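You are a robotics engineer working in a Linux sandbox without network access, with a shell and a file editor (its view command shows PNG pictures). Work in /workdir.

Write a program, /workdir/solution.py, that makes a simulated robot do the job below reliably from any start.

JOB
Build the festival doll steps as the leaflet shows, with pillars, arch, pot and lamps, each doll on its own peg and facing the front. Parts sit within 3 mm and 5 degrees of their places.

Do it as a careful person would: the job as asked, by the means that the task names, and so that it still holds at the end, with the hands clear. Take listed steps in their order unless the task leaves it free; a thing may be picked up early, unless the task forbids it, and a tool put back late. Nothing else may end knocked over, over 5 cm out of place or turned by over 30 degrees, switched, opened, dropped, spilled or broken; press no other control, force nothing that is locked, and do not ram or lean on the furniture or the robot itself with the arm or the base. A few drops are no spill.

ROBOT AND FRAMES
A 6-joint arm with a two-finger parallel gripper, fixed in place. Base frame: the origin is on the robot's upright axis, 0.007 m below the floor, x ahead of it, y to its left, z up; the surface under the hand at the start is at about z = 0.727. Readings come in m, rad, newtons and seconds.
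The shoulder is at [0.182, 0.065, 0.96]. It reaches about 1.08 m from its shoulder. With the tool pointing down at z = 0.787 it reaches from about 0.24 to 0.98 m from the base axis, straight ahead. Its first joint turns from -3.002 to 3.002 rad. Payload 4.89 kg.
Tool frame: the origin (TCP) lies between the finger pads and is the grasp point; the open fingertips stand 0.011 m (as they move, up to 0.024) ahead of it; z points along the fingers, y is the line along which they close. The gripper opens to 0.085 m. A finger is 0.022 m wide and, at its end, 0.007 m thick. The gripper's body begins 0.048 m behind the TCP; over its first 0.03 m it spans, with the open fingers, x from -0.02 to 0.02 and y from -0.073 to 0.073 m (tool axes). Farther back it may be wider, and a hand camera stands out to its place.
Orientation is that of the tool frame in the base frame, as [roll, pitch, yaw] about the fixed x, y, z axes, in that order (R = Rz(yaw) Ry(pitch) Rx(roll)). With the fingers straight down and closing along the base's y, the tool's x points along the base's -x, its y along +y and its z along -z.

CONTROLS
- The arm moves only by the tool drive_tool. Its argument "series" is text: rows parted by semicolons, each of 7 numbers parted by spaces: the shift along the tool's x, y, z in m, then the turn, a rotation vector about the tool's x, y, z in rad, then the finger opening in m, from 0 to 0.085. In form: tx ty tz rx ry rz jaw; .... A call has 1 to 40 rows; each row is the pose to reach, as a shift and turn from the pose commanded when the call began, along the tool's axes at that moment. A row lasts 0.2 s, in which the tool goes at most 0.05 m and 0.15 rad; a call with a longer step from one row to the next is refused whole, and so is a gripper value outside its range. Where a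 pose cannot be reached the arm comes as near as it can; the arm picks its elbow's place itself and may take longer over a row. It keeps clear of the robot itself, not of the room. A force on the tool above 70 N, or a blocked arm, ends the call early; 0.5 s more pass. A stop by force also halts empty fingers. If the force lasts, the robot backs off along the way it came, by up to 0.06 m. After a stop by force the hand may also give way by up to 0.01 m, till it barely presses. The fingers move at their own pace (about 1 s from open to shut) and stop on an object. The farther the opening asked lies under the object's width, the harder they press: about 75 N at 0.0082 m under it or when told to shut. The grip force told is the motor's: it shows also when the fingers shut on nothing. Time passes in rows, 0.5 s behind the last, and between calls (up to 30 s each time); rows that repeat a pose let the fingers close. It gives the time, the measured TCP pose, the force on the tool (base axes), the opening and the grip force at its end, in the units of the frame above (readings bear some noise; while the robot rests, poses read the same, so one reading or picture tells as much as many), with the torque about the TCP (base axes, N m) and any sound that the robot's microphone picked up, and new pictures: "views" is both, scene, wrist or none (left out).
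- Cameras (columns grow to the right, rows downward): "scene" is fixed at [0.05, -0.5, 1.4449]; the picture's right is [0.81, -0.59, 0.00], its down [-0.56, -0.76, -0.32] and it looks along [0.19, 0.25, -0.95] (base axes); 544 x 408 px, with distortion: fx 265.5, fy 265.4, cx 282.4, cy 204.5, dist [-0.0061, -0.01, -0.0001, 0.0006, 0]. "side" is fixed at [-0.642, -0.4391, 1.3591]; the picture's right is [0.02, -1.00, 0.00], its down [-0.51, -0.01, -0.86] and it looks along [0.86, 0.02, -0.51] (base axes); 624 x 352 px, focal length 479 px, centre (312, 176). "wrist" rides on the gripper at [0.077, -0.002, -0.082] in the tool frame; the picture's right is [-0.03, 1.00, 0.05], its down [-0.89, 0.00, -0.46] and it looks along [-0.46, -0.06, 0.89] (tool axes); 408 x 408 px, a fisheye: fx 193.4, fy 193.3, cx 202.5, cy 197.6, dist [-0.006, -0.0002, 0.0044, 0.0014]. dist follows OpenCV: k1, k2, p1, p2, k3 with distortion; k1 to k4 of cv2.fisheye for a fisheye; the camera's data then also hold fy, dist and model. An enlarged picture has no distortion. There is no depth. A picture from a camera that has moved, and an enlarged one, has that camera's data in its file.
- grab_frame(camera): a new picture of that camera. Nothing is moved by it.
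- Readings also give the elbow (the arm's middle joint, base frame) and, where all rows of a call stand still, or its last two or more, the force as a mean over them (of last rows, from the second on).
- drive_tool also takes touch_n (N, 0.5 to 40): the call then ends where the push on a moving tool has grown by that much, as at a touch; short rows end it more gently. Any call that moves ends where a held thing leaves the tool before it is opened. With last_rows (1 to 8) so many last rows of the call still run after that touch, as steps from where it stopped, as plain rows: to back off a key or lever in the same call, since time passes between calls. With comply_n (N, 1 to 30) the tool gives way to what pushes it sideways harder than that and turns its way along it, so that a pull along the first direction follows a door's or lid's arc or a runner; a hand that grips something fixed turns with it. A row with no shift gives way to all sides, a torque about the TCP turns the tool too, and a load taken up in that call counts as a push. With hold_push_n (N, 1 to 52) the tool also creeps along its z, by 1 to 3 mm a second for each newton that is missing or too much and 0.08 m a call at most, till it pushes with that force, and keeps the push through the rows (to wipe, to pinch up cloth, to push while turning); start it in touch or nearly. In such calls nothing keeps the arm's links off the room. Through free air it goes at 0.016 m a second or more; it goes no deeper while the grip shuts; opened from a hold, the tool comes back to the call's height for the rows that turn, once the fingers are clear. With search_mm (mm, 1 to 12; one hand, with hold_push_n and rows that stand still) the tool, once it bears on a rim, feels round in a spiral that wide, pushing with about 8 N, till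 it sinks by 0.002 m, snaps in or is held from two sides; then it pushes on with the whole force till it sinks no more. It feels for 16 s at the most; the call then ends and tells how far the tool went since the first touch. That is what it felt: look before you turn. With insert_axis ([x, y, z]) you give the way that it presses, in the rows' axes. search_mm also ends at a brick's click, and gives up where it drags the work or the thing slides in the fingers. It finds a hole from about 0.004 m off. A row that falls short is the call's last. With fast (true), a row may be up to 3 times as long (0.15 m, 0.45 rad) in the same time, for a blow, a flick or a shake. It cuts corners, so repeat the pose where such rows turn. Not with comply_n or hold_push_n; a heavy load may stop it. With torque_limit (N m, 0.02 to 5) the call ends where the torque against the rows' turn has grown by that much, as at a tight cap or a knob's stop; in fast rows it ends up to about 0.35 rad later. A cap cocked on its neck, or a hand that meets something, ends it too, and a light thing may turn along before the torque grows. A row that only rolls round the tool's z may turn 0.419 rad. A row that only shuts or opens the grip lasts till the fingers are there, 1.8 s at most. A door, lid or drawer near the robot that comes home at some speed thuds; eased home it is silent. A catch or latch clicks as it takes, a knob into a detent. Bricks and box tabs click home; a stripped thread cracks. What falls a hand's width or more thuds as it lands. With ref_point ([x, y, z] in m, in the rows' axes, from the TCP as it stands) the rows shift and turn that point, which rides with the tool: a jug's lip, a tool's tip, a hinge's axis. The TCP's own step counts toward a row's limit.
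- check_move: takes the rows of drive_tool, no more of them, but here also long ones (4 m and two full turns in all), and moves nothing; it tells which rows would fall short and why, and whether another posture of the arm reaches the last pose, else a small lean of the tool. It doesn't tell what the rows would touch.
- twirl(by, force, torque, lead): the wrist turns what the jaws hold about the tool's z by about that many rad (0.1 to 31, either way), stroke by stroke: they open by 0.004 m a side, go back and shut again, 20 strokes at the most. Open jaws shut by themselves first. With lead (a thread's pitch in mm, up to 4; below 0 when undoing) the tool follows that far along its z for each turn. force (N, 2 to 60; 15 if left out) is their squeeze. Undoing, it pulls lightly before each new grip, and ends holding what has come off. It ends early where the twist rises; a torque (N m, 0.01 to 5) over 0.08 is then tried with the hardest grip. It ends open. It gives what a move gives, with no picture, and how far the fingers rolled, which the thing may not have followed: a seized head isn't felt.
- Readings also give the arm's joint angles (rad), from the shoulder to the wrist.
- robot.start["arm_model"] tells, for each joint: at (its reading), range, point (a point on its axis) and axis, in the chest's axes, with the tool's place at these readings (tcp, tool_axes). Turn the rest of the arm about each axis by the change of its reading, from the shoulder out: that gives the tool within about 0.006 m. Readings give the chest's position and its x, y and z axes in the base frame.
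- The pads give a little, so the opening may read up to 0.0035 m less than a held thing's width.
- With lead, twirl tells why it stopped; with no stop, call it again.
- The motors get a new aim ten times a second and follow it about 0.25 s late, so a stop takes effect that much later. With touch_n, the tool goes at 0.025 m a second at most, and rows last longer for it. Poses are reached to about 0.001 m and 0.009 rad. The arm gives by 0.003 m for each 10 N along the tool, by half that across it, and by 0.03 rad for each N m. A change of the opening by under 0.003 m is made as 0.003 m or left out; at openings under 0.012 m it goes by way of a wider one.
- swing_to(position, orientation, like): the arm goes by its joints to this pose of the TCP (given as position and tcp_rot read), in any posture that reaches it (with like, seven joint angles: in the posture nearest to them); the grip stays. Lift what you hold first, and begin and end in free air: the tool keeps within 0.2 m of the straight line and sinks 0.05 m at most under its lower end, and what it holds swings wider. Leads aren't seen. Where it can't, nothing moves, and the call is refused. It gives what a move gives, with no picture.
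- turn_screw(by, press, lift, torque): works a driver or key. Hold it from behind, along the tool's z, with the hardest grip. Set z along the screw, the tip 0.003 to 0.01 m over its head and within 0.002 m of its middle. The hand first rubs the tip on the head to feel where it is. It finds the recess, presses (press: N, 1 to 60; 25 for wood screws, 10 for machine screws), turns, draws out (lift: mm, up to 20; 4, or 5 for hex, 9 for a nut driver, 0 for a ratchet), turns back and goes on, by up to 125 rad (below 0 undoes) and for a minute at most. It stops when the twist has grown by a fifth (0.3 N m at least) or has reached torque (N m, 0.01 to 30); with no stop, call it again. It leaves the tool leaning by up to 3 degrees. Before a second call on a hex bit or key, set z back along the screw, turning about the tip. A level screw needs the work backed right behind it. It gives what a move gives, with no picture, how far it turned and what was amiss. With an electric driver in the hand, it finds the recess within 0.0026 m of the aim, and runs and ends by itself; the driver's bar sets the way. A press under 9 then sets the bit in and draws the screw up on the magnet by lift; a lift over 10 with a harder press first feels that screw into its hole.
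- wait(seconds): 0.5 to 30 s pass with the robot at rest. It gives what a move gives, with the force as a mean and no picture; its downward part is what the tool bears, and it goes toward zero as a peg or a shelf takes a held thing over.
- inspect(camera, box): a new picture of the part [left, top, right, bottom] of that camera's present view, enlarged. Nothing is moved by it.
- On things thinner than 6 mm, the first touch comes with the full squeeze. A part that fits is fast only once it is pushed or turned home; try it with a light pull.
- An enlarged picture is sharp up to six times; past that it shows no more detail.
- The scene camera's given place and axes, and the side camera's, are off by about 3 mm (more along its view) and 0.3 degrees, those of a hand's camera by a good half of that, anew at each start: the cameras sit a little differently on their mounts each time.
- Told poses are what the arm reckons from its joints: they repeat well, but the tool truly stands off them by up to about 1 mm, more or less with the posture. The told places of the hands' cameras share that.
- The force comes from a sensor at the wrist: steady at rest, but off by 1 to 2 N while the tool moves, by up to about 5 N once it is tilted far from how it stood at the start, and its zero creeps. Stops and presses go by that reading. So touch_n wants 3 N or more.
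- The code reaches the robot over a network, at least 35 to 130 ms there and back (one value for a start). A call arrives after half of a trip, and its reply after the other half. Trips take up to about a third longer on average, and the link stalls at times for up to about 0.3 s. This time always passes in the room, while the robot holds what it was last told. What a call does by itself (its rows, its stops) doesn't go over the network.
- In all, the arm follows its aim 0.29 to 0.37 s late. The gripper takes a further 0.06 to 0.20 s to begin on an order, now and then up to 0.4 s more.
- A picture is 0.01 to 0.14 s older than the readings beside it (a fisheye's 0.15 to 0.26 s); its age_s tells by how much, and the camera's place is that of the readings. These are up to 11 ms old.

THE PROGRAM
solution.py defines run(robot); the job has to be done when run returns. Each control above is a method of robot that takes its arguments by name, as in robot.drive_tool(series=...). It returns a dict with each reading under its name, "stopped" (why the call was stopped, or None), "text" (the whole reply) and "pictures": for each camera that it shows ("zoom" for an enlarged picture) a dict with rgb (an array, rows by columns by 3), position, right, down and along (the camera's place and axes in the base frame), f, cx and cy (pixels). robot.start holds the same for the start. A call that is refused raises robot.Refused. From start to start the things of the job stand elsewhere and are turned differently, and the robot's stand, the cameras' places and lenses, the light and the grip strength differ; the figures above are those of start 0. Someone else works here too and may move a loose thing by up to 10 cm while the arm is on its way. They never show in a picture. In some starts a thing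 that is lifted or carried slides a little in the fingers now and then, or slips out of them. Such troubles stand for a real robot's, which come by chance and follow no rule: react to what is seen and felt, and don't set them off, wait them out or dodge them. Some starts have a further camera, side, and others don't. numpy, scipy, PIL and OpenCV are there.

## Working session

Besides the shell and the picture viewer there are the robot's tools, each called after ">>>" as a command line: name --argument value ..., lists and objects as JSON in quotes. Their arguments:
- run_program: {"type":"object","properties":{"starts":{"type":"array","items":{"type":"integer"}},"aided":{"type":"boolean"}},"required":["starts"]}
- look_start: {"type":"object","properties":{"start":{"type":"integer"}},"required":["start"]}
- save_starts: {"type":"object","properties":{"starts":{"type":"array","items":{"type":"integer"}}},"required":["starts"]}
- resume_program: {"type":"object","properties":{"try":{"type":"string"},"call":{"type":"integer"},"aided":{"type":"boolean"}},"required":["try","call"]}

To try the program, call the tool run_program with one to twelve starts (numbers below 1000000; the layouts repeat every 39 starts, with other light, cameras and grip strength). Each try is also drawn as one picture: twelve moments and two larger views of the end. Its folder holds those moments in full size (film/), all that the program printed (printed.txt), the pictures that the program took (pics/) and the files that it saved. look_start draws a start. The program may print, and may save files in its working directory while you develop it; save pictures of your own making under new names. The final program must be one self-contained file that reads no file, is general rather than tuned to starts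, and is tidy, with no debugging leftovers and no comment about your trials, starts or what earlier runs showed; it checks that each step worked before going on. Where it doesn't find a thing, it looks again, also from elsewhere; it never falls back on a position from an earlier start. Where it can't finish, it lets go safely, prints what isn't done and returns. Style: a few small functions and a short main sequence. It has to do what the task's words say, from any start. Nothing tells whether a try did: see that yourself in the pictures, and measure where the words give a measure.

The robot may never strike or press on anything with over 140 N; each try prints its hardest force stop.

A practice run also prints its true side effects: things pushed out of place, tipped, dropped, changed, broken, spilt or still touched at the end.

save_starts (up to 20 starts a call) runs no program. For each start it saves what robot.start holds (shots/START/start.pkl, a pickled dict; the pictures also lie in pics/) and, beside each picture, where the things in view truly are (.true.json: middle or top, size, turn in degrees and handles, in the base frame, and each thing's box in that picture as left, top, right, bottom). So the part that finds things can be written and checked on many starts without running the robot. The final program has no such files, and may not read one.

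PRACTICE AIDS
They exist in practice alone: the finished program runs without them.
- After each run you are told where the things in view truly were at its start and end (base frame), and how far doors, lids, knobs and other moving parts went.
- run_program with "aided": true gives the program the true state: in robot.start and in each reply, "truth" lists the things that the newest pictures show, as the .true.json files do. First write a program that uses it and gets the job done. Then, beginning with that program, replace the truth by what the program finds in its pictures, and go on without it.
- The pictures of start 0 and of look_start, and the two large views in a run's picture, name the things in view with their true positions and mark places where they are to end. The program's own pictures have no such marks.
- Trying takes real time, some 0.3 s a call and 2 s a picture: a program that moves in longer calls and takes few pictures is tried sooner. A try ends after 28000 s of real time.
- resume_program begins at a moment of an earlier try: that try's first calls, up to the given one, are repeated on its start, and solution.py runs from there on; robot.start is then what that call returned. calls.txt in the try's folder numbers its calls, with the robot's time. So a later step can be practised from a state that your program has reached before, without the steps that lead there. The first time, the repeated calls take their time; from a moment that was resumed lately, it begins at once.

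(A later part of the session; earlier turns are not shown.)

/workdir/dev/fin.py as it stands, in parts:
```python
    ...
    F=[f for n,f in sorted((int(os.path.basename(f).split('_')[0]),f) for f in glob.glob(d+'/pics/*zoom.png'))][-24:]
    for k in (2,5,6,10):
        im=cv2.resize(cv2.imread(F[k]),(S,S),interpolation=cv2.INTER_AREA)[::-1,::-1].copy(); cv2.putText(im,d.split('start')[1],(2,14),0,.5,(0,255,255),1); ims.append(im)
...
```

>>> run_program --starts '[257,263,271,272,273,274,275,276,277,278,279,280]'

```text
start 257: the program ran to its end; ended at 1221 s after 782 calls; force stops 0; side effects: none; picture: runs/074_start257/film.png
truly, at the start (base frame, m): doll steps plinth middle [0.446, -0.344, 0.749], turned -134.0 degrees; white stepped side middle [0.587, -0.269, 0.809], turned 45.0 degrees; white stepped side middle [0.621, -0.235, 0.809], turned 45.0 degrees; red tread middle [0.097, -0.461, 0.753], turned 29.0 degrees; red tread middle [0.193, -0.484, 0.753], turned 38.0 degrees; red tread middle [0.258, -0.516, 0.753], turned 42.0 degrees; gold pillar middle [0.459, -0.15, 0.783], turned 79.0 degrees; gold pillar middle [0.475, -0.121, 0.783], turned -178.0 degrees; green arch middle [0.276, -0.662, 0.759], turned -106.0 degrees; white doll middle [0.71, -0.113, 0.76], turned 89.0 degrees; orange doll middle [0.596, 0.026, 0.763], turned -8.0 degrees; purple doll middle [0.736, -0.187, 0.76], turned 177.0 degrees; blue doll middle [0.527, -0.024, 0.765], turned -79.0 degrees; pink doll middle [0.627, -0.172, 0.764], turned 23.0 degrees; yellow doll middle [0.616, -0.064, 0.765], turned -152.0 degrees; red doll middle [0.703, -0.256, 0.769], turned -75.0 degrees
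truly, at the end (base frame, m): doll steps plinth middle [0.446, -0.344, 0.749], turned -134.0 degrees; white stepped side middle [0.394, -0.422, 0.815], turned -134.0 degrees; white stepped side middle [0.522, -0.291, 0.815], turned -134.0 degrees; red tread middle [0.458, -0.356, 0.83], turned 46.0 degrees; red tread middle [0.424, -0.322, 0.792], turned 46.0 degrees; red tread middle [0.492, -0.39, 0.868], turned 45.0 degrees; gold pillar middle [0.428, -0.456, 0.916], turned 60.0 degrees; gold pillar middle [0.556, -0.324, 0.916], turned -128.0 degrees; green arch middle [0.492, -0.389, 0.976], turned -134.0 degrees; white doll middle [0.461, -0.284, 0.816], turned -136.0 degrees; orange doll middle [0.423, -0.323, 0.819], turned -135.0 degrees; purple doll middle [0.387, -0.36, 0.816], turned -134.0 degrees; blue doll middle [0.494, -0.318, 0.86], turned -134.0 degrees; pink doll middle [0.458, -0.355, 0.858], turned -134.0 degrees; yellow doll middle [0.421, -0.395, 0.86], turned -134.0 degrees; red doll middle [0.529, -0.352, 0.902], turned -133.0 degrees
The doll steps are built.

start 263: the program ran to its end; ended at 1305 s after 822 calls; force stops 0; side effects: none; picture: runs/074_start263/film.png
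truly, at the start (base frame, m): doll steps plinth middle [0.422, -0.281, 0.742], turned -144.0 degrees; white stepped side middle [0.558, -0.205, 0.802], turned 45.0 degrees; white stepped side middle [0.593, -0.171, 0.802], turned 45.0 degrees; red tread middle [0.106, -0.363, 0.745], turned 47.0 degrees; red tread middle [0.158, -0.419, 0.745], turned 44.0 degrees; red tread middle [0.22, -0.456, 0.745], turned -135.0 degrees; gold pillar middle [0.425, -0.1, 0.776], turned -148.0 degrees; gold pillar middle [0.435, -0.045, 0.776], turned -112.0 degrees; green arch middle [0.303, -0.528, 0.751], turned 29.0 degrees; white doll middle [0.608, 0.029, 0.753], turned -77.0 degrees; orange doll middle [0.512, 0.062, 0.756], turned -38.0 degrees; purple doll middle [0.701, -0.141, 0.753], turned -32.0 degrees; blue doll middle [0.542, -0.023, 0.758], turned -118.0 degrees; pink doll middle [0.686, -0.021, 0.757], turned -64.0 degrees; yellow doll middle [0.558, 0.063, 0.758], turned -24.0 degrees; red doll middle [0.635, -0.085, 0.762], turned -83.0 degrees
truly, at the end (base frame, m): doll steps plinth middle [0.421, -0.281, 0.742], turned -144.0 degrees; white stepped side middle [0.356, -0.351, 0.808], turned -144.0 degrees; white stepped side middle [0.507, -0.24, 0.808], turned -144.0 degrees; red tread middle [0.402, -0.256, 0.785], turned 36.0 degrees; red tread middle [0.461, -0.334, 0.863], turned 36.0 degrees; red tread middle [0.432, -0.296, 0.824], turned -144.0 degrees; gold pillar middle [0.386, -0.391, 0.912], turned -178.0 degrees; gold pillar middle [0.536, -0.28, 0.912], turned -132.0 degrees; green arch middle [0.461, -0.336, 0.973], turned 36.0 degrees; white doll middle [0.445, -0.224, 0.81], turned -144.0 degrees; orange doll middle [0.402, -0.256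, 0.813], turned -143.0 degrees; purple doll middle [0.358, -0.288, 0.81], turned -145.0 degrees; blue doll middle [0.475, -0.263, 0.854], turned -143.0 degrees; pink doll middle [0.432, -0.295, 0.853], turned -144.0 degrees; yellow doll middle [0.389, -0.327, 0.854], turned -144.0 degrees; red doll middle [0.504, -0.303, 0.897], turned -143.0 degrees
Trying again: the lamp is not where it was
The doll steps are built.

start 271: the program ran to its end; ended at 1233 s after 829 calls; force stops 0; side effects: none; picture: runs/074_start271/film.png
truly, at the start (base frame, m): doll steps plinth middle [0.427, -0.023, 0.744], turned -86.0 degrees; white stepped side middle [0.493, 0.147, 0.803], turned 86.0 degrees; white stepped side middle [0.497, 0.194, 0.803], turned 86.0 degrees; red tread middle [0.268, -0.257, 0.748], turned 86.0 degrees; red tread middle [0.329, -0.269, 0.748], turned 87.0 degrees; red tread middle [0.408, -0.275, 0.748], turned -97.0 degrees; gold pillar middle [0.348, 0.142, 0.778], turned 138.0 degrees; gold pillar middle [0.331, 0.193, 0.778], turned -166.0 degrees; green arch middle [0.505, -0.296, 0.754], turned 101.0 degrees; white doll middle [0.392, 0.352, 0.755], turned -97.0 degrees; orange doll middle [0.486, 0.352, 0.758], turned 12.0 degrees; purple doll middle [0.449, 0.232, 0.755], turned 104.0 degrees; blue doll middle [0.305, 0.273, 0.76], turned 48.0 degrees; pink doll middle [0.295, 0.369, 0.759], turned 62.0 degrees; yellow doll middle [0.369, 0.32, 0.76], turned 126.0 degrees; red doll middle [0.453, 0.304, 0.764], turned -167.0 degrees
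truly, at the end (base frame, m): doll steps plinth middle [0.427, -0.023, 0.744], turned -86.0 degrees; white stepped side middle [0.449, -0.112, 0.809], turned -86.0 degrees; white stepped side middle [0.437, 0.068, 0.809], turned -86.0 degrees; red tread middle [0.443, -0.023, 0.824], turned 94.0 degrees; red tread middle [0.49, -0.019, 0.863], turned 93.0 degrees; red tread middle [0.395, -0.025, 0.786], turned -87.0 degrees; gold pillar middle [0.497, -0.109, 0.91], turned 96.0 degrees; gold pillar middle [0.485, 0.071, 0.91], turned -132.0 degrees; green arch middle [0.49, -0.019, 0.969], turned 94.0 degrees; white doll middle [0.393, 0.028, 0.811], turned -87.0 degrees; orange doll middle [0.395, -0.025, 0.813], turned -86.0 degrees; purple doll middle [0.399, -0.076, 0.811], turned -86.0 degrees; blue doll middle [0.439, 0.029, 0.854], turned -86.0 degrees; pink doll middle [0.442, -0.022, 0.853], turned -87.0 degrees; yellow doll middle [0.446, -0.075, 0.854], turned -86.0 degrees; red doll middle [0.488, 0.033, 0.896], turned -86.0 degrees
The doll steps are built.

start 272: the program ran to its end; ended at 1395 s after 845 calls; force stops 0; side effects: none; picture: runs/074_start272/film.png
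truly, at the start (base frame, m): doll steps plinth middle [0.468, -0.296, 0.742], turned -139.0 degrees; white stepped side middle [0.588, -0.206, 0.8], turned 53.0 degrees; white stepped side middle [0.616, -0.169, 0.8], turned 53.0 degrees; red tread middle [0.164, -0.424, 0.746], turned 47.0 degrees; red tread middle [0.23, -0.47, 0.746], turned 45.0 degrees; red tread middle [0.285, -0.52, 0.746], turned 38.0 degrees; gold pillar middle [0.459, -0.105, 0.775], turned 92.0 degrees; gold pillar middle [0.465, -0.069, 0.775], turned -166.0 degrees; green arch middle [0.378, -0.539, 0.751], turned -142.0 degrees; white doll middle [0.487, 0.011, 0.753], turned -32.0 degrees; orange doll middle [0.612, 0.024, 0.756], turned -82.0 degrees; purple doll middle [0.699, -0.041, 0.753], turned -66.0 degrees; blue doll middle [0.522, 0.061, 0.758], turned 125.0 degrees; pink doll middle [0.606, -0.031, 0.757], turned -31.0 degrees; yellow doll middle [0.669, -0.143, 0.758], turned 0.0 degrees; red doll middle [0.56, 0.08, 0.761], turned 62.0 degrees
truly, at the end (base frame, m): doll steps plinth middle [0.468, -0.296, 0.742], turned -139.0 degrees; white stepped side middle [0.411, -0.366, 0.806], turned -139.0 degrees; white stepped side middle [0.546, -0.25, 0.806], turned -139.0 degrees; red tread middle [0.479, -0.308, 0.821], turned 41.0 degrees; red tread middle [0.449, -0.272, 0.783], turned 41.0 degrees; red tread middle [0.509, -0.344, 0.858], turned 41.0 degrees; gold pillar middle [0.577, -0.286, 0.904], turned 111.0 degrees; gold pillar middle [0.442, -0.402, 0.904], turned 163.0 degrees; green arch middle [0.509, -0.344, 0.963], turned -139.0 degrees; white doll middle [0.487, -0.239, 0.807], turned -139.0 degrees; orange doll middle [0.332, -0.112, 0.733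], turned 140.0 degrees; purple doll middle [0.41, -0.306, 0.807], turned -139.0 degrees; blue doll middle [0.518, -0.274, 0.849], turned -139.0 degrees; pink doll middle [0.48, -0.308, 0.848], turned -138.0 degrees; yellow doll middle [0.44, -0.341, 0.849], turned -139.0 degrees; red doll middle [0.548, -0.311, 0.891], turned -139.0 degrees
Trying again: the part slipped out of the fingers
Trying again: the part slipped out of the fingers
Trying again: the orange is not in the fingers
Trying again: the orange is not where it was
Trying again: there is no room to take the orange
Trying again: there is no room to take the orange
Not finished: there is no room to take the orange. Not in place: lamp, lamp, orange

start 273: the program ran to its end; ended at 1158 s after 734 calls; force stops 0; side effects: none; picture: runs/074_start273/film.png
truly, at the start (base frame, m): doll steps plinth middle [0.28, -0.407, 0.748], turned -137.0 degrees; white stepped side middle [0.415, -0.337, 0.805], turned 41.0 degrees; white stepped side middle [0.45, -0.307, 0.805], turned 41.0 degrees; red tread middle [-0.026, -0.464, 0.751], turned 34.0 degrees; red tread middle [0.045, -0.508, 0.751], turned 38.0 degrees; red tread middle [0.062, -0.572, 0.751], turned 38.0 degrees; gold pillar middle [0.325, -0.237, 0.781], turned -53.0 degrees; gold pillar middle [0.346, -0.172, 0.781], turned 162.0 degrees; green arch middle [0.15, -0.618, 0.757], turned -160.0 degrees; white doll middle [0.502, -0.132, 0.758], turned 115.0 degrees; orange doll middle [0.529, -0.169, 0.761], turned -24.0 degrees; purple doll middle [0.557, -0.283, 0.758], turned -154.0 degrees; blue doll middle [0.337, -0.134, 0.763], turned 67.0 degrees; pink doll middle [0.389, -0.081, 0.762], turned 27.0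 degrees; yellow doll middle [0.526, -0.216, 0.763], turned 94.0 degrees; red doll middle [0.525, -0.329, 0.767], turned -129.0 degrees
truly, at the end (base frame, m): doll steps plinth middle [0.28, -0.407, 0.748], turned -137.0 degrees; white stepped side middle [0.226, -0.479, 0.811], turned -137.0 degrees; white stepped side middle [0.355, -0.358, 0.811], turned -137.0 degrees; red tread middle [0.259, -0.384, 0.788], turned 43.0 degrees; red tread middle [0.29, -0.418, 0.826], turned 43.0 degrees; red tread middle [0.322, -0.452, 0.863], turned 43.0 degrees; gold pillar middle [0.258, -0.513, 0.909], turned -72.0 degrees; gold pillar middle [0.387, -0.391, 0.909], turned 154.0 degrees; green arch middle [0.322, -0.452, 0.967], turned -137.0 degrees; white doll middle [0.296, -0.349, 0.812], turned -137.0 degrees; orange doll middle [0.259, -0.384, 0.815], turned -137.0 degrees; purple doll middle [0.222, -0.419, 0.812], turned -136.0 degrees; blue doll middle [0.327, -0.382, 0.854], turned -137.0 degrees; pink doll middle [0.291, -0.418, 0.853], turned -138.0 degrees; yellow doll middle [0.253, -0.453, 0.854], turned -137.0 degrees; red doll middle [0.359, -0.417, 0.895], turned -136.0 degrees
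The doll steps are built.

start 274: the program ran to its end; ended at 1370 s after 794 calls; force stops 0; side effects: none; picture: runs/074_start274/film.png
truly, at the start (base frame, m): doll steps plinth middle [0.374, -0.338, 0.748], turned 42.0 degrees; white stepped side middle [0.51, -0.246, 0.805], turned 40.0 degrees; white stepped side middle [0.545, -0.216, 0.805], turned 40.0 degrees; red tread middle [0.067, -0.371, 0.751], turned -139.0 degrees; red tread middle [0.136, -0.412, 0.751], turned 36.0 degrees; red tread middle [0.171, -0.487, 0.751], turned 46.0 degrees; gold pillar middle [0.403, -0.129, 0.78], turned -34.0 degrees; gold pillar middle [0.421, -0.07, 0.78], turned -166.0 degrees; green arch middle [0.203, -0.546, 0.757], turned 35.0 degrees; white doll middle [0.656, -0.105, 0.758], turned -176.0 degrees; orange doll middle [0.659, -0.172, 0.761], turned -157.0 degrees; purple doll middle [0.569, -0.175, 0.758], turned 113.0 degrees; blue doll middle [0.614, -0.114, 0.763], turned -126.0 degrees; pink doll middle [0.549, 0.013, 0.762], turned 131.0 degrees; yellow doll middle [0.509, -0.027, 0.763], turned -132.0 degrees; red doll middle [0.595, -0.228, 0.767], turned 176.0 degrees
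truly, at the end (base frame, m): doll steps plinth middle [0.374, -0.338, 0.748], turned 42.0 degrees; white stepped side middle [0.298, -0.385, 0.811], turned 42.0 degrees; white stepped side middle [0.428, -0.266, 0.811], turned 42.0 degrees; red tread middle [0.394, -0.36, 0.788], turned -137.0 degrees; red tread middle [0.362, -0.325, 0.825], turned 43.0 degrees; red tread middle [0.331, -0.291, 0.862], turned 42.0 degrees; gold pillar middle [0.397, -0.232, 0.908], turned -51.0 degrees; gold pillar middle [0.267, -0.352, 0.908], turned 147.0 degrees; green arch middle [0.331, -0.292, 0.966], turned 42.0 degrees; white doll middle [0.355, -0.394, 0.812], turned 41.0 degrees; orange doll middle [0.394, -0.36, 0.815], turned 42.0 degrees; purple doll middle [0.431, -0.325, 0.812], turned 42.0 degrees; blue doll middle [0.325, -0.36, 0.854], turned 43.0 degrees; pink doll middle [0.362, -0.325, 0.853], turned 42.0 degrees; yellow doll middle [0.4, -0.291, 0.854], turned 42.0 degrees; red doll middle [0.293, -0.326, 0.895], turned 42.0 degrees
The doll steps are built.

start 275: the program ran to its end; ended at 1195 s after 758 calls; force stops 0; side effects: none; picture: runs/074_start275/film.png
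truly, at the start (base frame, m): doll steps plinth middle [0.286, -0.342, 0.739], turned -143.0 degrees; white stepped side middle [0.441, -0.275, 0.799], turned 45.0 degrees; white stepped side middle [0.476, -0.241, 0.799], turned 45.0 degrees; red tread middle [-0.001, -0.432, 0.743], turned 45.0 degrees; red tread middle [0.055, -0.47, 0.743], turned 46.0 degrees; red tread middle [0.113, -0.543, 0.743], turned 54.0 degrees; gold pillar middle [0.324, -0.139, 0.773], turned -121.0 degrees; gold pillar middle [0.35, -0.095, 0.773], turned 72.0 degrees; green arch middle [0.199, -0.589, 0.748], turned -140.0 degrees; white doll middle [0.41, -0.031, 0.75], turned -128.0 degrees; orange doll middle [0.448, 0.028, 0.753], turned -175.0 degrees; purple doll middle [0.47, -0.178, 0.75], turned 127.0 degrees; blue doll middle [0.581, -0.106, 0.755], turned -172.0 degrees; pink doll middle [0.573, -0.225, 0.754], turned 73.0 degrees; yellow doll middle [0.41, -0.126, 0.755], turned -64.0 degrees; red doll middle [0.543, -0.248, 0.759], turned -164.0 degrees
truly, at the end (base frame, m): doll steps plinth middle [0.286, -0.342, 0.739], turned -143.0 degrees; white stepped side middle [0.223, -0.41, 0.805], turned -143.0 degrees; white stepped side middle [0.37, -0.3, 0.805], turned -143.0 degrees; red tread middle [0.267, -0.317, 0.781], turned -143.0 degrees; red tread middle [0.297, -0.355, 0.82], turned 36.0 degrees; red tread middle [0.326, -0.394, 0.859], turned 36.0 degrees; gold pillar middle [0.252, -0.448, 0.907], turned -148.0 degrees; gold pillar middle [0.399, -0.34, 0.907], turned 55.0 degrees; green arch middle [0.325, -0.395, 0.967], turned -144.0 degrees; white doll middle [0.31, -0.286, 0.806], turned -143.0 degrees; orange doll middle [0.266, -0.317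, 0.809], turned -143.0 degrees; purple doll middle [0.224, -0.349, 0.806], turned -143.0 degrees; blue doll middle [0.339, -0.324, 0.85], turned -143.0 degrees; pink doll middle [0.296, -0.356, 0.849], turned -142.0 degrees; yellow doll middle [0.254, -0.386, 0.85], turned -143.0 degrees; red doll middle [0.368, -0.363, 0.892], turned -143.0 degrees
The doll steps are built.

start 276: the program ran to its end; ended at 1214 s after 792 calls; force stops 0; side effects: none; picture: runs/074_start276/film.png
truly, at the start (base frame, m): doll steps plinth middle [0.37, -0.258, 0.739], turned -126.0 degrees; white stepped side middle [0.501, -0.158, 0.8], turned 48.0 degrees; white stepped side middle [0.535, -0.121, 0.8], turned 48.0 degrees; red tread middle [0.07, -0.344, 0.743], turned 51.0 degrees; red tread middle [0.094, -0.416, 0.743], turned 53.0 degrees; red tread middle [0.175, -0.462, 0.743], turned 60.0 degrees; gold pillar middle [0.367, -0.061, 0.774], turned -69.0 degrees; gold pillar middle [0.392, -0.004, 0.774], turned 61.0 degrees; green arch middle [0.248, -0.512, 0.749], turned 69.0 degrees; white doll middle [0.539, -0.069, 0.75], turned 136.0 degrees; orange doll middle [0.491, 0.119, 0.753], turned 35.0 degrees; purple doll middle [0.667, -0.058, 0.75], turned -73.0 degrees; blue doll middle [0.428, 0.037, 0.755], turned -96.0 degrees; pink doll middle [0.614, 0.042, 0.754], turned 95.0 degrees; yellow doll middle [0.625, -0.105, 0.755], turned 110.0 degrees; red doll middle [0.567, -0.015, 0.759], turned 159.0 degrees
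truly, at the end (base frame, m): doll steps plinth middle [0.369, -0.258, 0.739], turned -126.0 degrees; white stepped side middle [0.329, -0.346, 0.806], turned -126.0 degrees; white stepped side middle [0.439, -0.192, 0.806], turned -126.0 degrees; red tread middle [0.384, -0.269, 0.822], turned 54.0 degrees; red tread middle [0.424, -0.298, 0.862], turned 54.0 degrees; red tread middle [0.344, -0.24, 0.782], turned 54.0 degrees; gold pillar middle [0.37, -0.375, 0.912], turned -103.0 degrees; gold pillar middle [0.48, -0.221, 0.912], turned 37.0 degrees; green arch middle [0.425, -0.298, 0.974], turned 54.0 degrees; white doll middle [0.376, -0.195, 0.808], turned -126.0 degrees; orange doll middle [0.344, -0.24, 0.811], turned -126.0 degrees; purple doll middle [0.312, -0.284, 0.808], turned -126.0 degrees; blue doll middle [0.416, -0.224, 0.853], turned -125.0 degrees; pink doll middle [0.384, -0.269, 0.852], turned -126.0 degrees; yellow doll middle [0.351, -0.314, 0.853], turned -126.0 degrees; red doll middle [0.456, -0.254, 0.897], turned -126.0 degrees
The doll steps are built.

start 277: the program ran to its end; ended at 1340 s after 849 calls; force stops 0; side effects: none; picture: runs/074_start277/film.png
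truly, at the start (base frame, m): doll steps plinth middle [0.478, 0.021, 0.751], turned -109.0 degrees; white stepped side middle [0.531, 0.169, 0.811], turned 86.0 degrees; white stepped side middle [0.535, 0.217, 0.811], turned 86.0 degrees; red tread middle [0.307, -0.23, 0.754], turned 86.0 degrees; red tread middle [0.379, -0.248, 0.754], turned 86.0 degrees; red tread middle [0.445, -0.248, 0.754], turned -92.0 degrees; gold pillar middle [0.375, 0.199, 0.785], turned -19.0 degrees; gold pillar middle [0.344, 0.218, 0.785], turned -64.0 degrees; green arch middle [0.536, -0.249, 0.76], turned 71.0 degrees; white doll middle [0.576, 0.326, 0.762], turned 118.0 degrees; orange doll middle [0.338, 0.324, 0.765], turned 29.0 degrees; purple doll middle [0.432, 0.367, 0.762], turned 75.0 degrees; blue doll middle [0.354, 0.387, 0.767], turned -33.0 degrees; pink doll middle [0.523, 0.274, 0.766], turned 51.0 degrees; yellow doll middle [0.579, 0.262, 0.767], turned 176.0 degrees; red doll middle [0.486, 0.338, 0.771], turned -68.0 degrees
truly, at the end (base frame, m): doll steps plinth middle [0.478, 0.021, 0.751], turned -109.0 degrees; white stepped side middle [0.465, -0.071, 0.817], turned -109.0 degrees; white stepped side middle [0.524, 0.103, 0.817], turned -109.0 degrees; red tread middle [0.449, 0.031, 0.793], turned -108.0 degrees; red tread middle [0.494, 0.015, 0.832], turned -108.0 degrees; red tread middle [0.54, -0.001, 0.871], turned 71.0 degrees; gold pillar middle [0.511, -0.087, 0.919], turned -64.0 degrees; gold pillar middle [0.569, 0.087, 0.919], turned -79.0 degrees; green arch middle [0.541, -0.001, 0.979], turned -108.0 degrees; white doll middle [0.465, 0.082, 0.818], turned -108.0 degrees; orange doll middle [0.449, 0.032, 0.821], turned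 -108.0 degrees; purple doll middle [0.432, -0.019, 0.818], turned -109.0 degrees; blue doll middle [0.511, 0.066, 0.862], turned -109.0 degrees; pink doll middle [0.495, 0.015, 0.861], turned -108.0 degrees; yellow doll middle [0.478, -0.035, 0.862], turned -109.0 degrees; red doll middle [0.557, 0.05, 0.904], turned -109.0 degrees
Trying again: the lamp is not in the fingers
Trying again: the lamp is not where it was
The doll steps are built.

start 278: the program ran to its end; ended at 1258 s after 806 calls; force stops 0; side effects: none; picture: runs/074_start278/film.png
truly, at the start (base frame, m): doll steps plinth middle [0.408, -0.429, 0.738], turned -133.0 degrees; white stepped side middle [0.54, -0.329, 0.798], turned 50.0 degrees; white stepped side middle [0.571, -0.292, 0.798], turned 50.0 degrees; red tread middle [0.061, -0.549, 0.741], turned 71.0 degrees; red tread middle [0.173, -0.556, 0.742], turned 50.0 degrees; red tread middle [0.228, -0.624, 0.742], turned 50.0 degrees; gold pillar middle [0.419, -0.242, 0.773], turned -122.0 degrees; gold pillar middle [0.42, -0.182, 0.773], turned 13.0 degrees; green arch middle [0.285, -0.661, 0.748], turned -127.0 degrees; white doll middle [0.475, -0.06, 0.749], turned -158.0 degrees; orange doll middle [0.528, -0.127, 0.752], turned 22.0 degrees; purple doll middle [0.564, -0.103, 0.749], turned 170.0 degrees; blue doll middle [0.516, -0.024, 0.755], turned 55.0 degrees; pink doll middle [0.637, -0.294, 0.753], turned -111.0 degrees; yellow doll middle [0.652, -0.157, 0.755], turned -59.0 degrees; red doll middle [0.503, -0.172, 0.758], turned 116.0 degrees
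truly, at the end (base frame, m): doll steps plinth middle [0.408, -0.43, 0.738], turned -133.0 degrees; white stepped side middle [0.357, -0.509, 0.804], turned -133.0 degrees; white stepped side middle [0.483, -0.374, 0.804], turned -133.0 degrees; red tread middle [0.456, -0.475, 0.859], turned 47.0 degrees; red tread middle [0.42, -0.441, 0.82], turned 47.0 degrees; red tread middle [0.385, -0.409, 0.781], turned 47.0 degrees; gold pillar middle [0.393, -0.542, 0.907], turned -146.0 degrees; gold pillar middle [0.518, -0.407, 0.907], turned 9.0 degrees; green arch middle [0.455, -0.475, 0.967], turned -133.0 degrees; white doll middle [0.421, -0.369, 0.806], turned -134.0 degrees; orange doll middle [0.386, -0.408, 0.809], turned -134.0 degrees; purple doll middle [0.349, -0.448, 0.806], turned -133.0 degrees; blue doll middle [0.456, -0.402, 0.85], turned -133.0 degrees; pink doll middle [0.42, -0.441, 0.848], turned -133.0 degrees; yellow doll middle [0.384, -0.48, 0.85], turned -134.0 degrees; red doll middle [0.492, -0.435, 0.892], turned -134.0 degrees
Trying again: the white is not in the fingers
Trying again: the white is not where it was
The doll steps are built.

start 279: the program ran to its end; ended at 1155 s after 756 calls; force stops 0; side effects: none; picture: runs/074_start279/film.png
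truly, at the start (base frame, m): doll steps plinth middle [0.354, -0.387, 0.739], turned -137.0 degrees; white stepped side middle [0.508, -0.299, 0.799], turned 39.0 degrees; white stepped side middle [0.545, -0.268, 0.799], turned 39.0 degrees; red tread middle [0.048, -0.392, 0.742], turned 47.0 degrees; red tread middle [0.102, -0.456, 0.742], turned 55.0 degrees; red tread middle [0.144, -0.546, 0.742], turned 47.0 degrees; gold pillar middle [0.38, -0.174, 0.773], turned 40.0 degrees; gold pillar middle [0.434, -0.116, 0.773], turned -119.0 degrees; green arch middle [0.184, -0.618, 0.748], turned 57.0 degrees; white doll middle [0.654, -0.141, 0.75], turned -24.0 degrees; orange doll middle [0.489, -0.059, 0.753], turned -25.0 degrees; purple doll middle [0.65, -0.232, 0.75], turned -85.0 degrees; blue doll middle [0.517, -0.133, 0.755], turned -32.0 degrees; pink doll middle [0.525, 0.001, 0.754], turned -59.0 degrees; yellow doll middle [0.617, -0.168, 0.755], turned -49.0 degrees; red doll middle [0.475, -0.125, 0.759], turned -157.0 degrees
truly, at the end (base frame, m): doll steps plinth middle [0.354, -0.387, 0.739], turned -137.0 degrees; white stepped side middle [0.298, -0.462, 0.804], turned -137.0 degrees; white stepped side middle [0.433, -0.337, 0.804], turned -137.0 degrees; red tread middle [0.333, -0.364, 0.781], turned 43.0 degrees; red tread middle [0.366, -0.399, 0.82], turned 43.0 degrees; red tread middle [0.399, -0.435, 0.859], turned 43.0 degrees; gold pillar middle [0.331, -0.498, 0.907], turned 13.0 degrees; gold pillar middle [0.466, -0.372, 0.907], turned -135.0 degrees; green arch middle [0.398, -0.434, 0.967], turned 43.0 degrees; white doll middle [0.372, -0.329, 0.806], turned -137.0 degrees; orange doll middle [0.333, -0.364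, 0.809], turned -137.0 degrees; purple doll middle [0.294, -0.4, 0.806], turned -137.0 degrees; blue doll middle [0.405, -0.363, 0.85], turned -137.0 degrees; pink doll middle [0.366, -0.399, 0.848], turned -138.0 degrees; yellow doll middle [0.327, -0.436, 0.85], turned -137.0 degrees; red doll middle [0.439, -0.398, 0.892], turned -138.0 degrees
The doll steps are built.

start 280: the program ran to its end; ended at 1282 s after 827 calls; force stops 0; side effects: none; picture: runs/074_start280/film.png
truly, at the start (base frame, m): doll steps plinth middle [0.42, -0.211, 0.747], turned -124.0 degrees; white stepped side middle [0.544, -0.136, 0.804], turned 52.0 degrees; white stepped side middle [0.573, -0.099, 0.804], turned 52.0 degrees; red tread middle [0.152, -0.34, 0.75], turned 46.0 degrees; red tread middle [0.214, -0.377, 0.75], turned 46.0 degrees; red tread middle [0.267, -0.437, 0.75], turned 34.0 degrees; gold pillar middle [0.439, -0.037, 0.779], turned 5.0 degrees; gold pillar middle [0.437, 0.005, 0.779], turned 24.0 degrees; green arch middle [0.327, -0.482, 0.756], turned 52.0 degrees; white doll middle [0.5, 0.136, 0.757], turned 54.0 degrees; orange doll middle [0.47, 0.092, 0.76], turned 77.0 degrees; purple doll middle [0.456, 0.052, 0.757], turned 176.0 degrees; blue doll middle [0.633, 0.049, 0.762], turned 32.0 degrees; pink doll middle [0.673, -0.032, 0.761], turned 135.0 degrees; yellow doll middle [0.511, 0.019, 0.762], turned 36.0 degrees; red doll middle [0.647, -0.074, 0.766], turned 172.0 degrees
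truly, at the end (base frame, m): doll steps plinth middle [0.42, -0.211, 0.747], turned -124.0 degrees; white stepped side middle [0.384, -0.293, 0.81], turned -124.0 degrees; white stepped side middle [0.483, -0.148, 0.81], turned -124.0 degrees; red tread middle [0.395, -0.194, 0.787], turned -124.0 degrees; red tread middle [0.472, -0.247, 0.861], turned 56.0 degrees; red tread middle [0.433, -0.221, 0.824], turned 56.0 degrees; gold pillar middle [0.422, -0.319, 0.907], turned -21.0 degrees; gold pillar middle [0.521, -0.173, 0.907], turned 28.0 degrees; green arch middle [0.472, -0.247, 0.965], turned 56.0 degrees; white doll middle [0.423, -0.152, 0.811], turned -124.0 degrees; orange doll middle [0.396, -0.194, 0.814], turned -124.0 degrees; purple doll middle [0.366, -0.237, 0.811], turned -125.0 degrees; blue doll middle [0.462, -0.179, 0.853], turned -124.0 degrees; pink doll middle [0.434, -0.22, 0.852], turned -124.0 degrees; yellow doll middle [0.405, -0.262, 0.853], turned -124.0 degrees; red doll middle [0.501, -0.205, 0.894], turned -125.0 degrees
The doll steps are built.
```

```bash
cd /workdir; cp solution.py final_074.py; rm -rf src_074; cp -r src src_074; cat dev/fin.py; sed -i 's/(2,5,6,10)/(0,3,4,8)/' dev/fin.py; ./py dev/fin.py 074
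```

```text
import sys,glob,os,cv2,numpy as np
ims=[]; S=170
for d in sorted(glob.glob(f'runs/{sys.argv[1]}_*')):
    if 'are built' not in open(d+'/printed.txt').read(): continue
    F=[f for n,f in sorted((int(os.path.basename(f).split('_')[0]),f) for f in glob.glob(d+'/pics/*zoom.png'))][-24:]
    for k in (2,5,6,10):
        im=cv2.resize(cv2.imread(F[k]),(S,S),interpolation=cv2.INTER_AREA)[::-1,::-1].copy(); cv2.putText(im,d.split('start')[1],(2,14),0,.5,(0,255,255),1); ims.append(im)
while len(ims)%8: ims.append(ims[0]*0)
cv2.imwrite('v/a.png',np.vstack([np.hstack(ims[i:i+8]) for i in range(0,len(ims),8)]))
```

View /workdir/v/a.png

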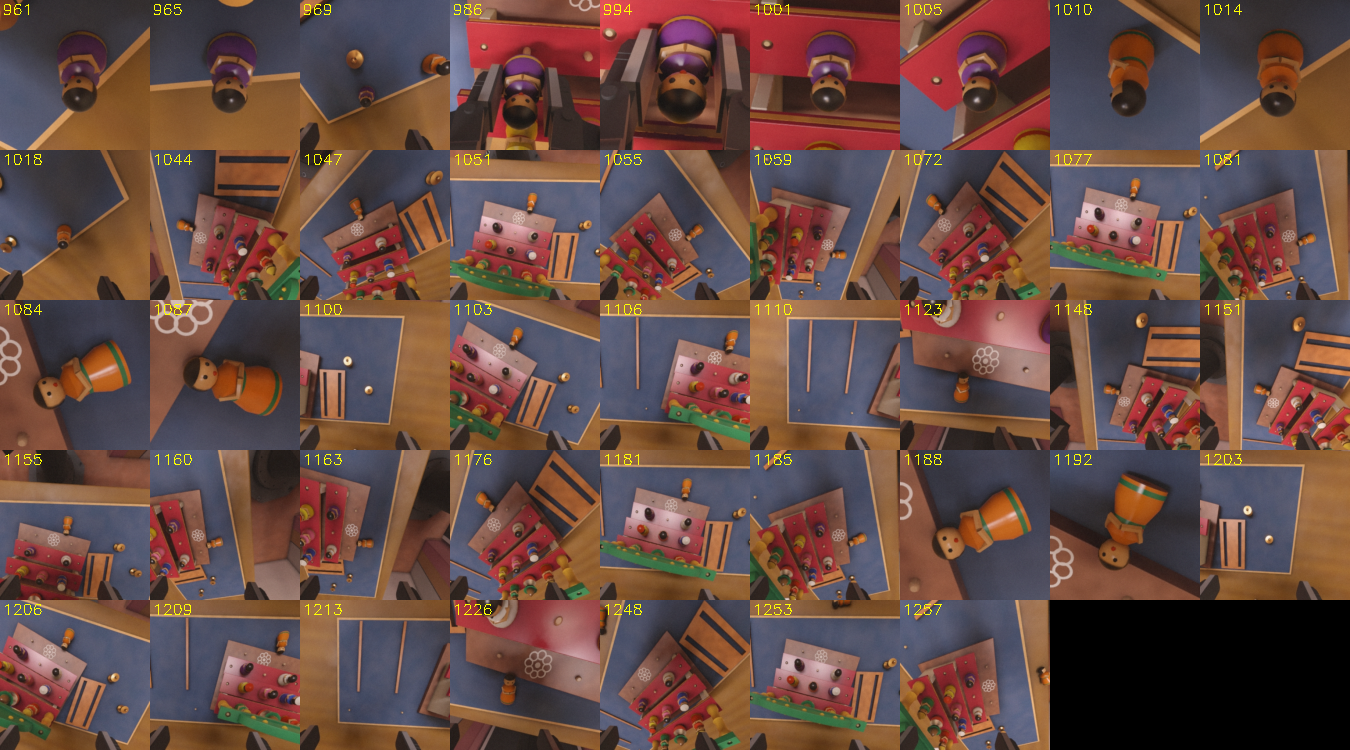

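View /workdir/runs/074_start272/film.png

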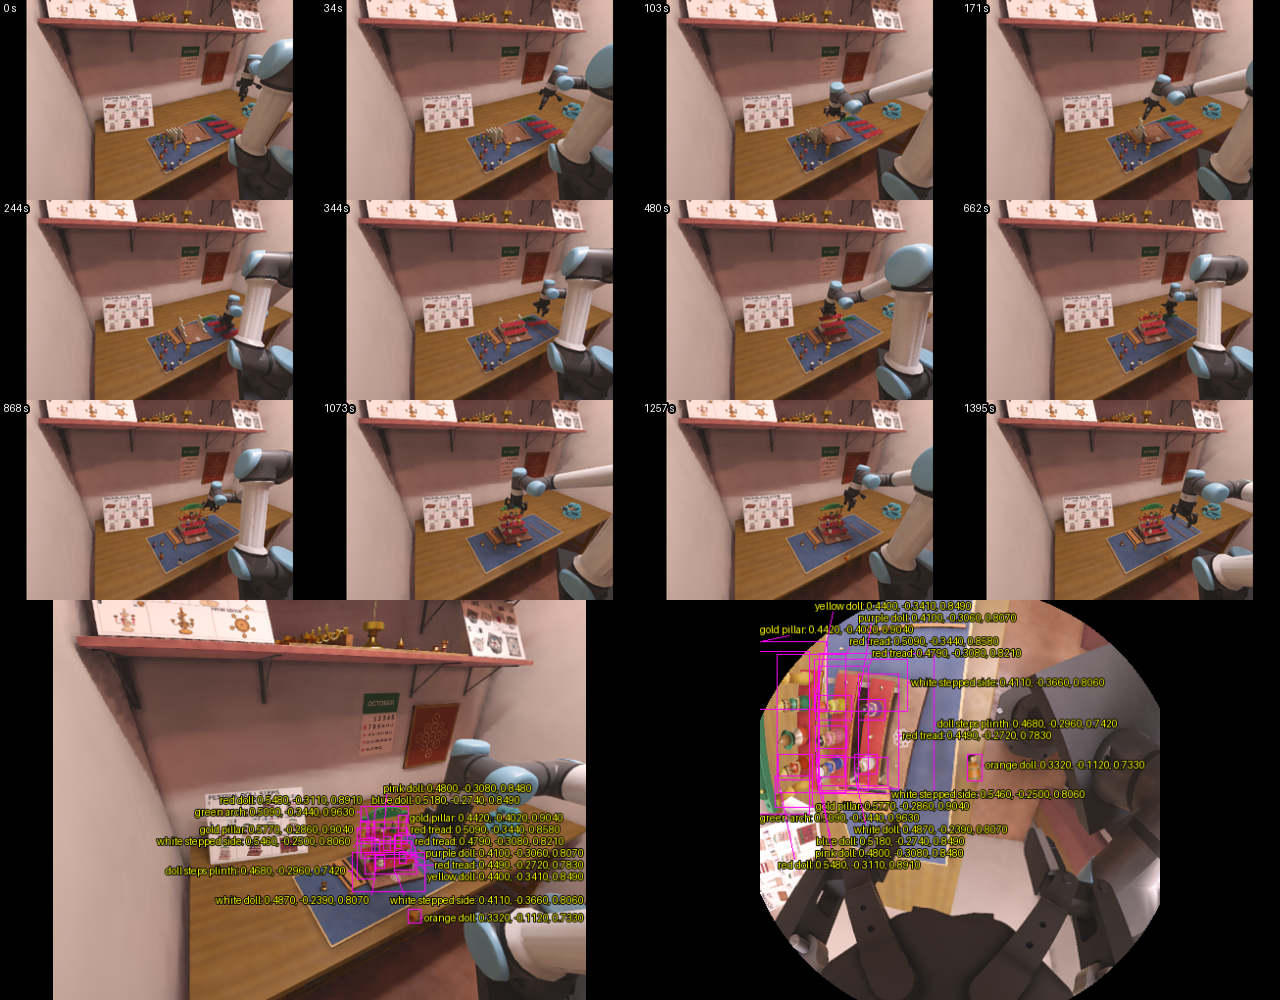

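```bash
cd /workdir; cmp solution.py final_074.py && echo same; cmp solution.py runs/074_start280/solution.py && echo same-as-run; cat dev/tm.py; grep -n -i -E "left the|leaves|slip|thud" runs/074_start272/calls.txt | cut -c1-200 | head; tail -3 runs/074_start272/calls.txt | cut -c1-200; ./py dev/tm.py 074_start272 960 1260 150
```

```text
same
same-as-run
import sys,glob,os,cv2,numpy as np
run,a,b=sys.argv[1],int(sys.argv[2]),int(sys.argv[3]); S=int(sys.argv[4]) if len(sys.argv)>4 else 200
F=sorted((int(os.path.basename(f).split('_')[0]),f) for f in glob.glob(f'runs/{run}/pics/*zoom.png'))
T=[float(l.split()[1]) for l in open(f'runs/{run}/calls.txt') if 'inspect' in l]
F=[(t,f) for t,(n,f) in zip(T,F) if a<=t<=b]
C=1400//S; ims=[]
for n,f in F:
    im=cv2.resize(cv2.imread(f),(S,S),interpolation=cv2.INTER_AREA); cv2.putText(im,'%d'%n,(2,14),0,.5,(0,255,255),1); ims.append(im)
while len(ims)%C: ims.append(ims[0]*0)
cv2.imwrite('v/a.png',np.vstack([np.hstack(ims[i:i+C]) for i in range(0,len(ims),C)]))
843 1392.2 s drive_tool
844 1392.3 s check_move
845 1395.0 s drive_tool
```

View /workdir/v/a.png

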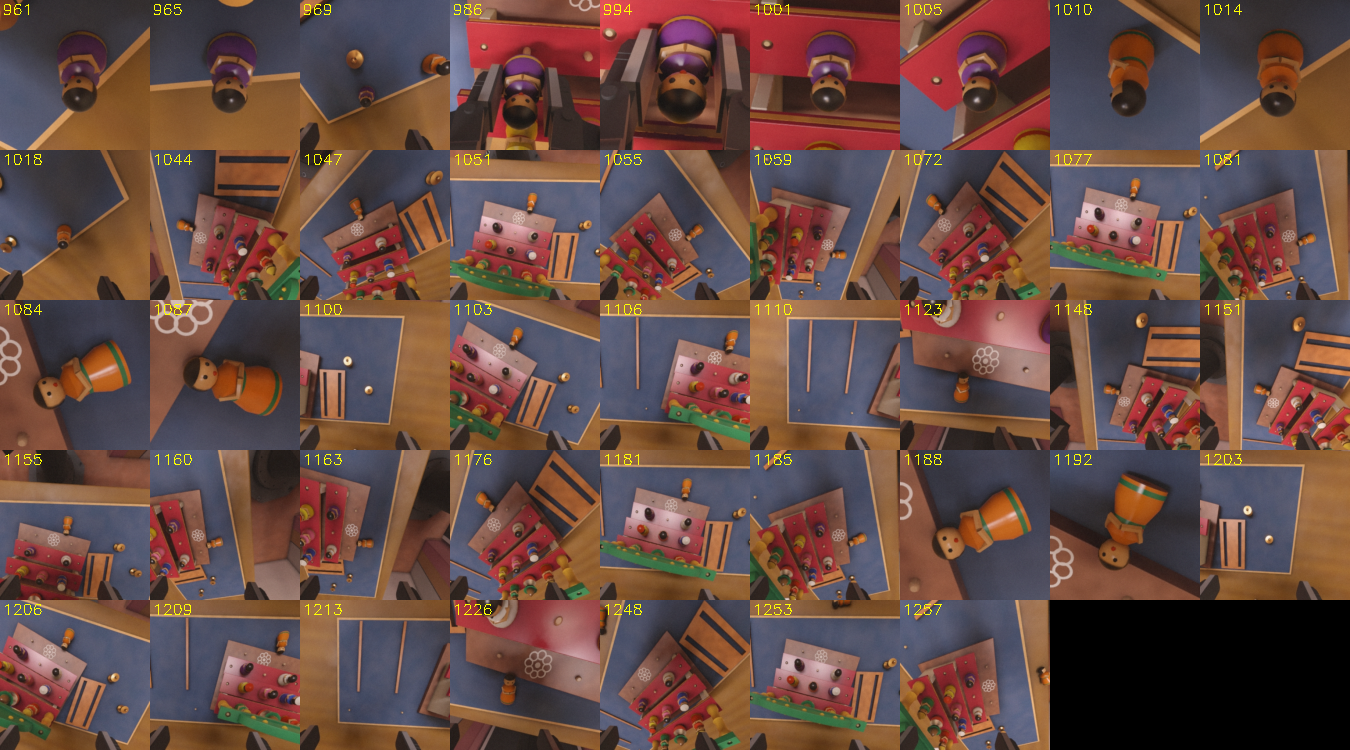

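```bash
cd /workdir; cmp solution.py runs/074_start280/solution.py && echo same-as-run; grep -n -E "open\(|pickle|truth|imread|imwrite|np\.load|np\.save" solution.py; grep -n -E "^(import|from) " solution.py; grep -c "print(" solution.py; awk 'length>120' solution.py | wc -l; wc -l solution.py
```

```text
same-as-run
6:import re
7:from contextlib import suppress
8:from copy import copy
9:from functools import cache, cached_property
10:from itertools import islice, product
12:import cv2
13:import numpy as np
14:from scipy import fft, ndimage
15:from scipy.optimize import linear_sum_assignment
16:from scipy.spatial.distance import cdist
17:from scipy.spatial.transform import Rotation
4
0
1537 solution.py
```

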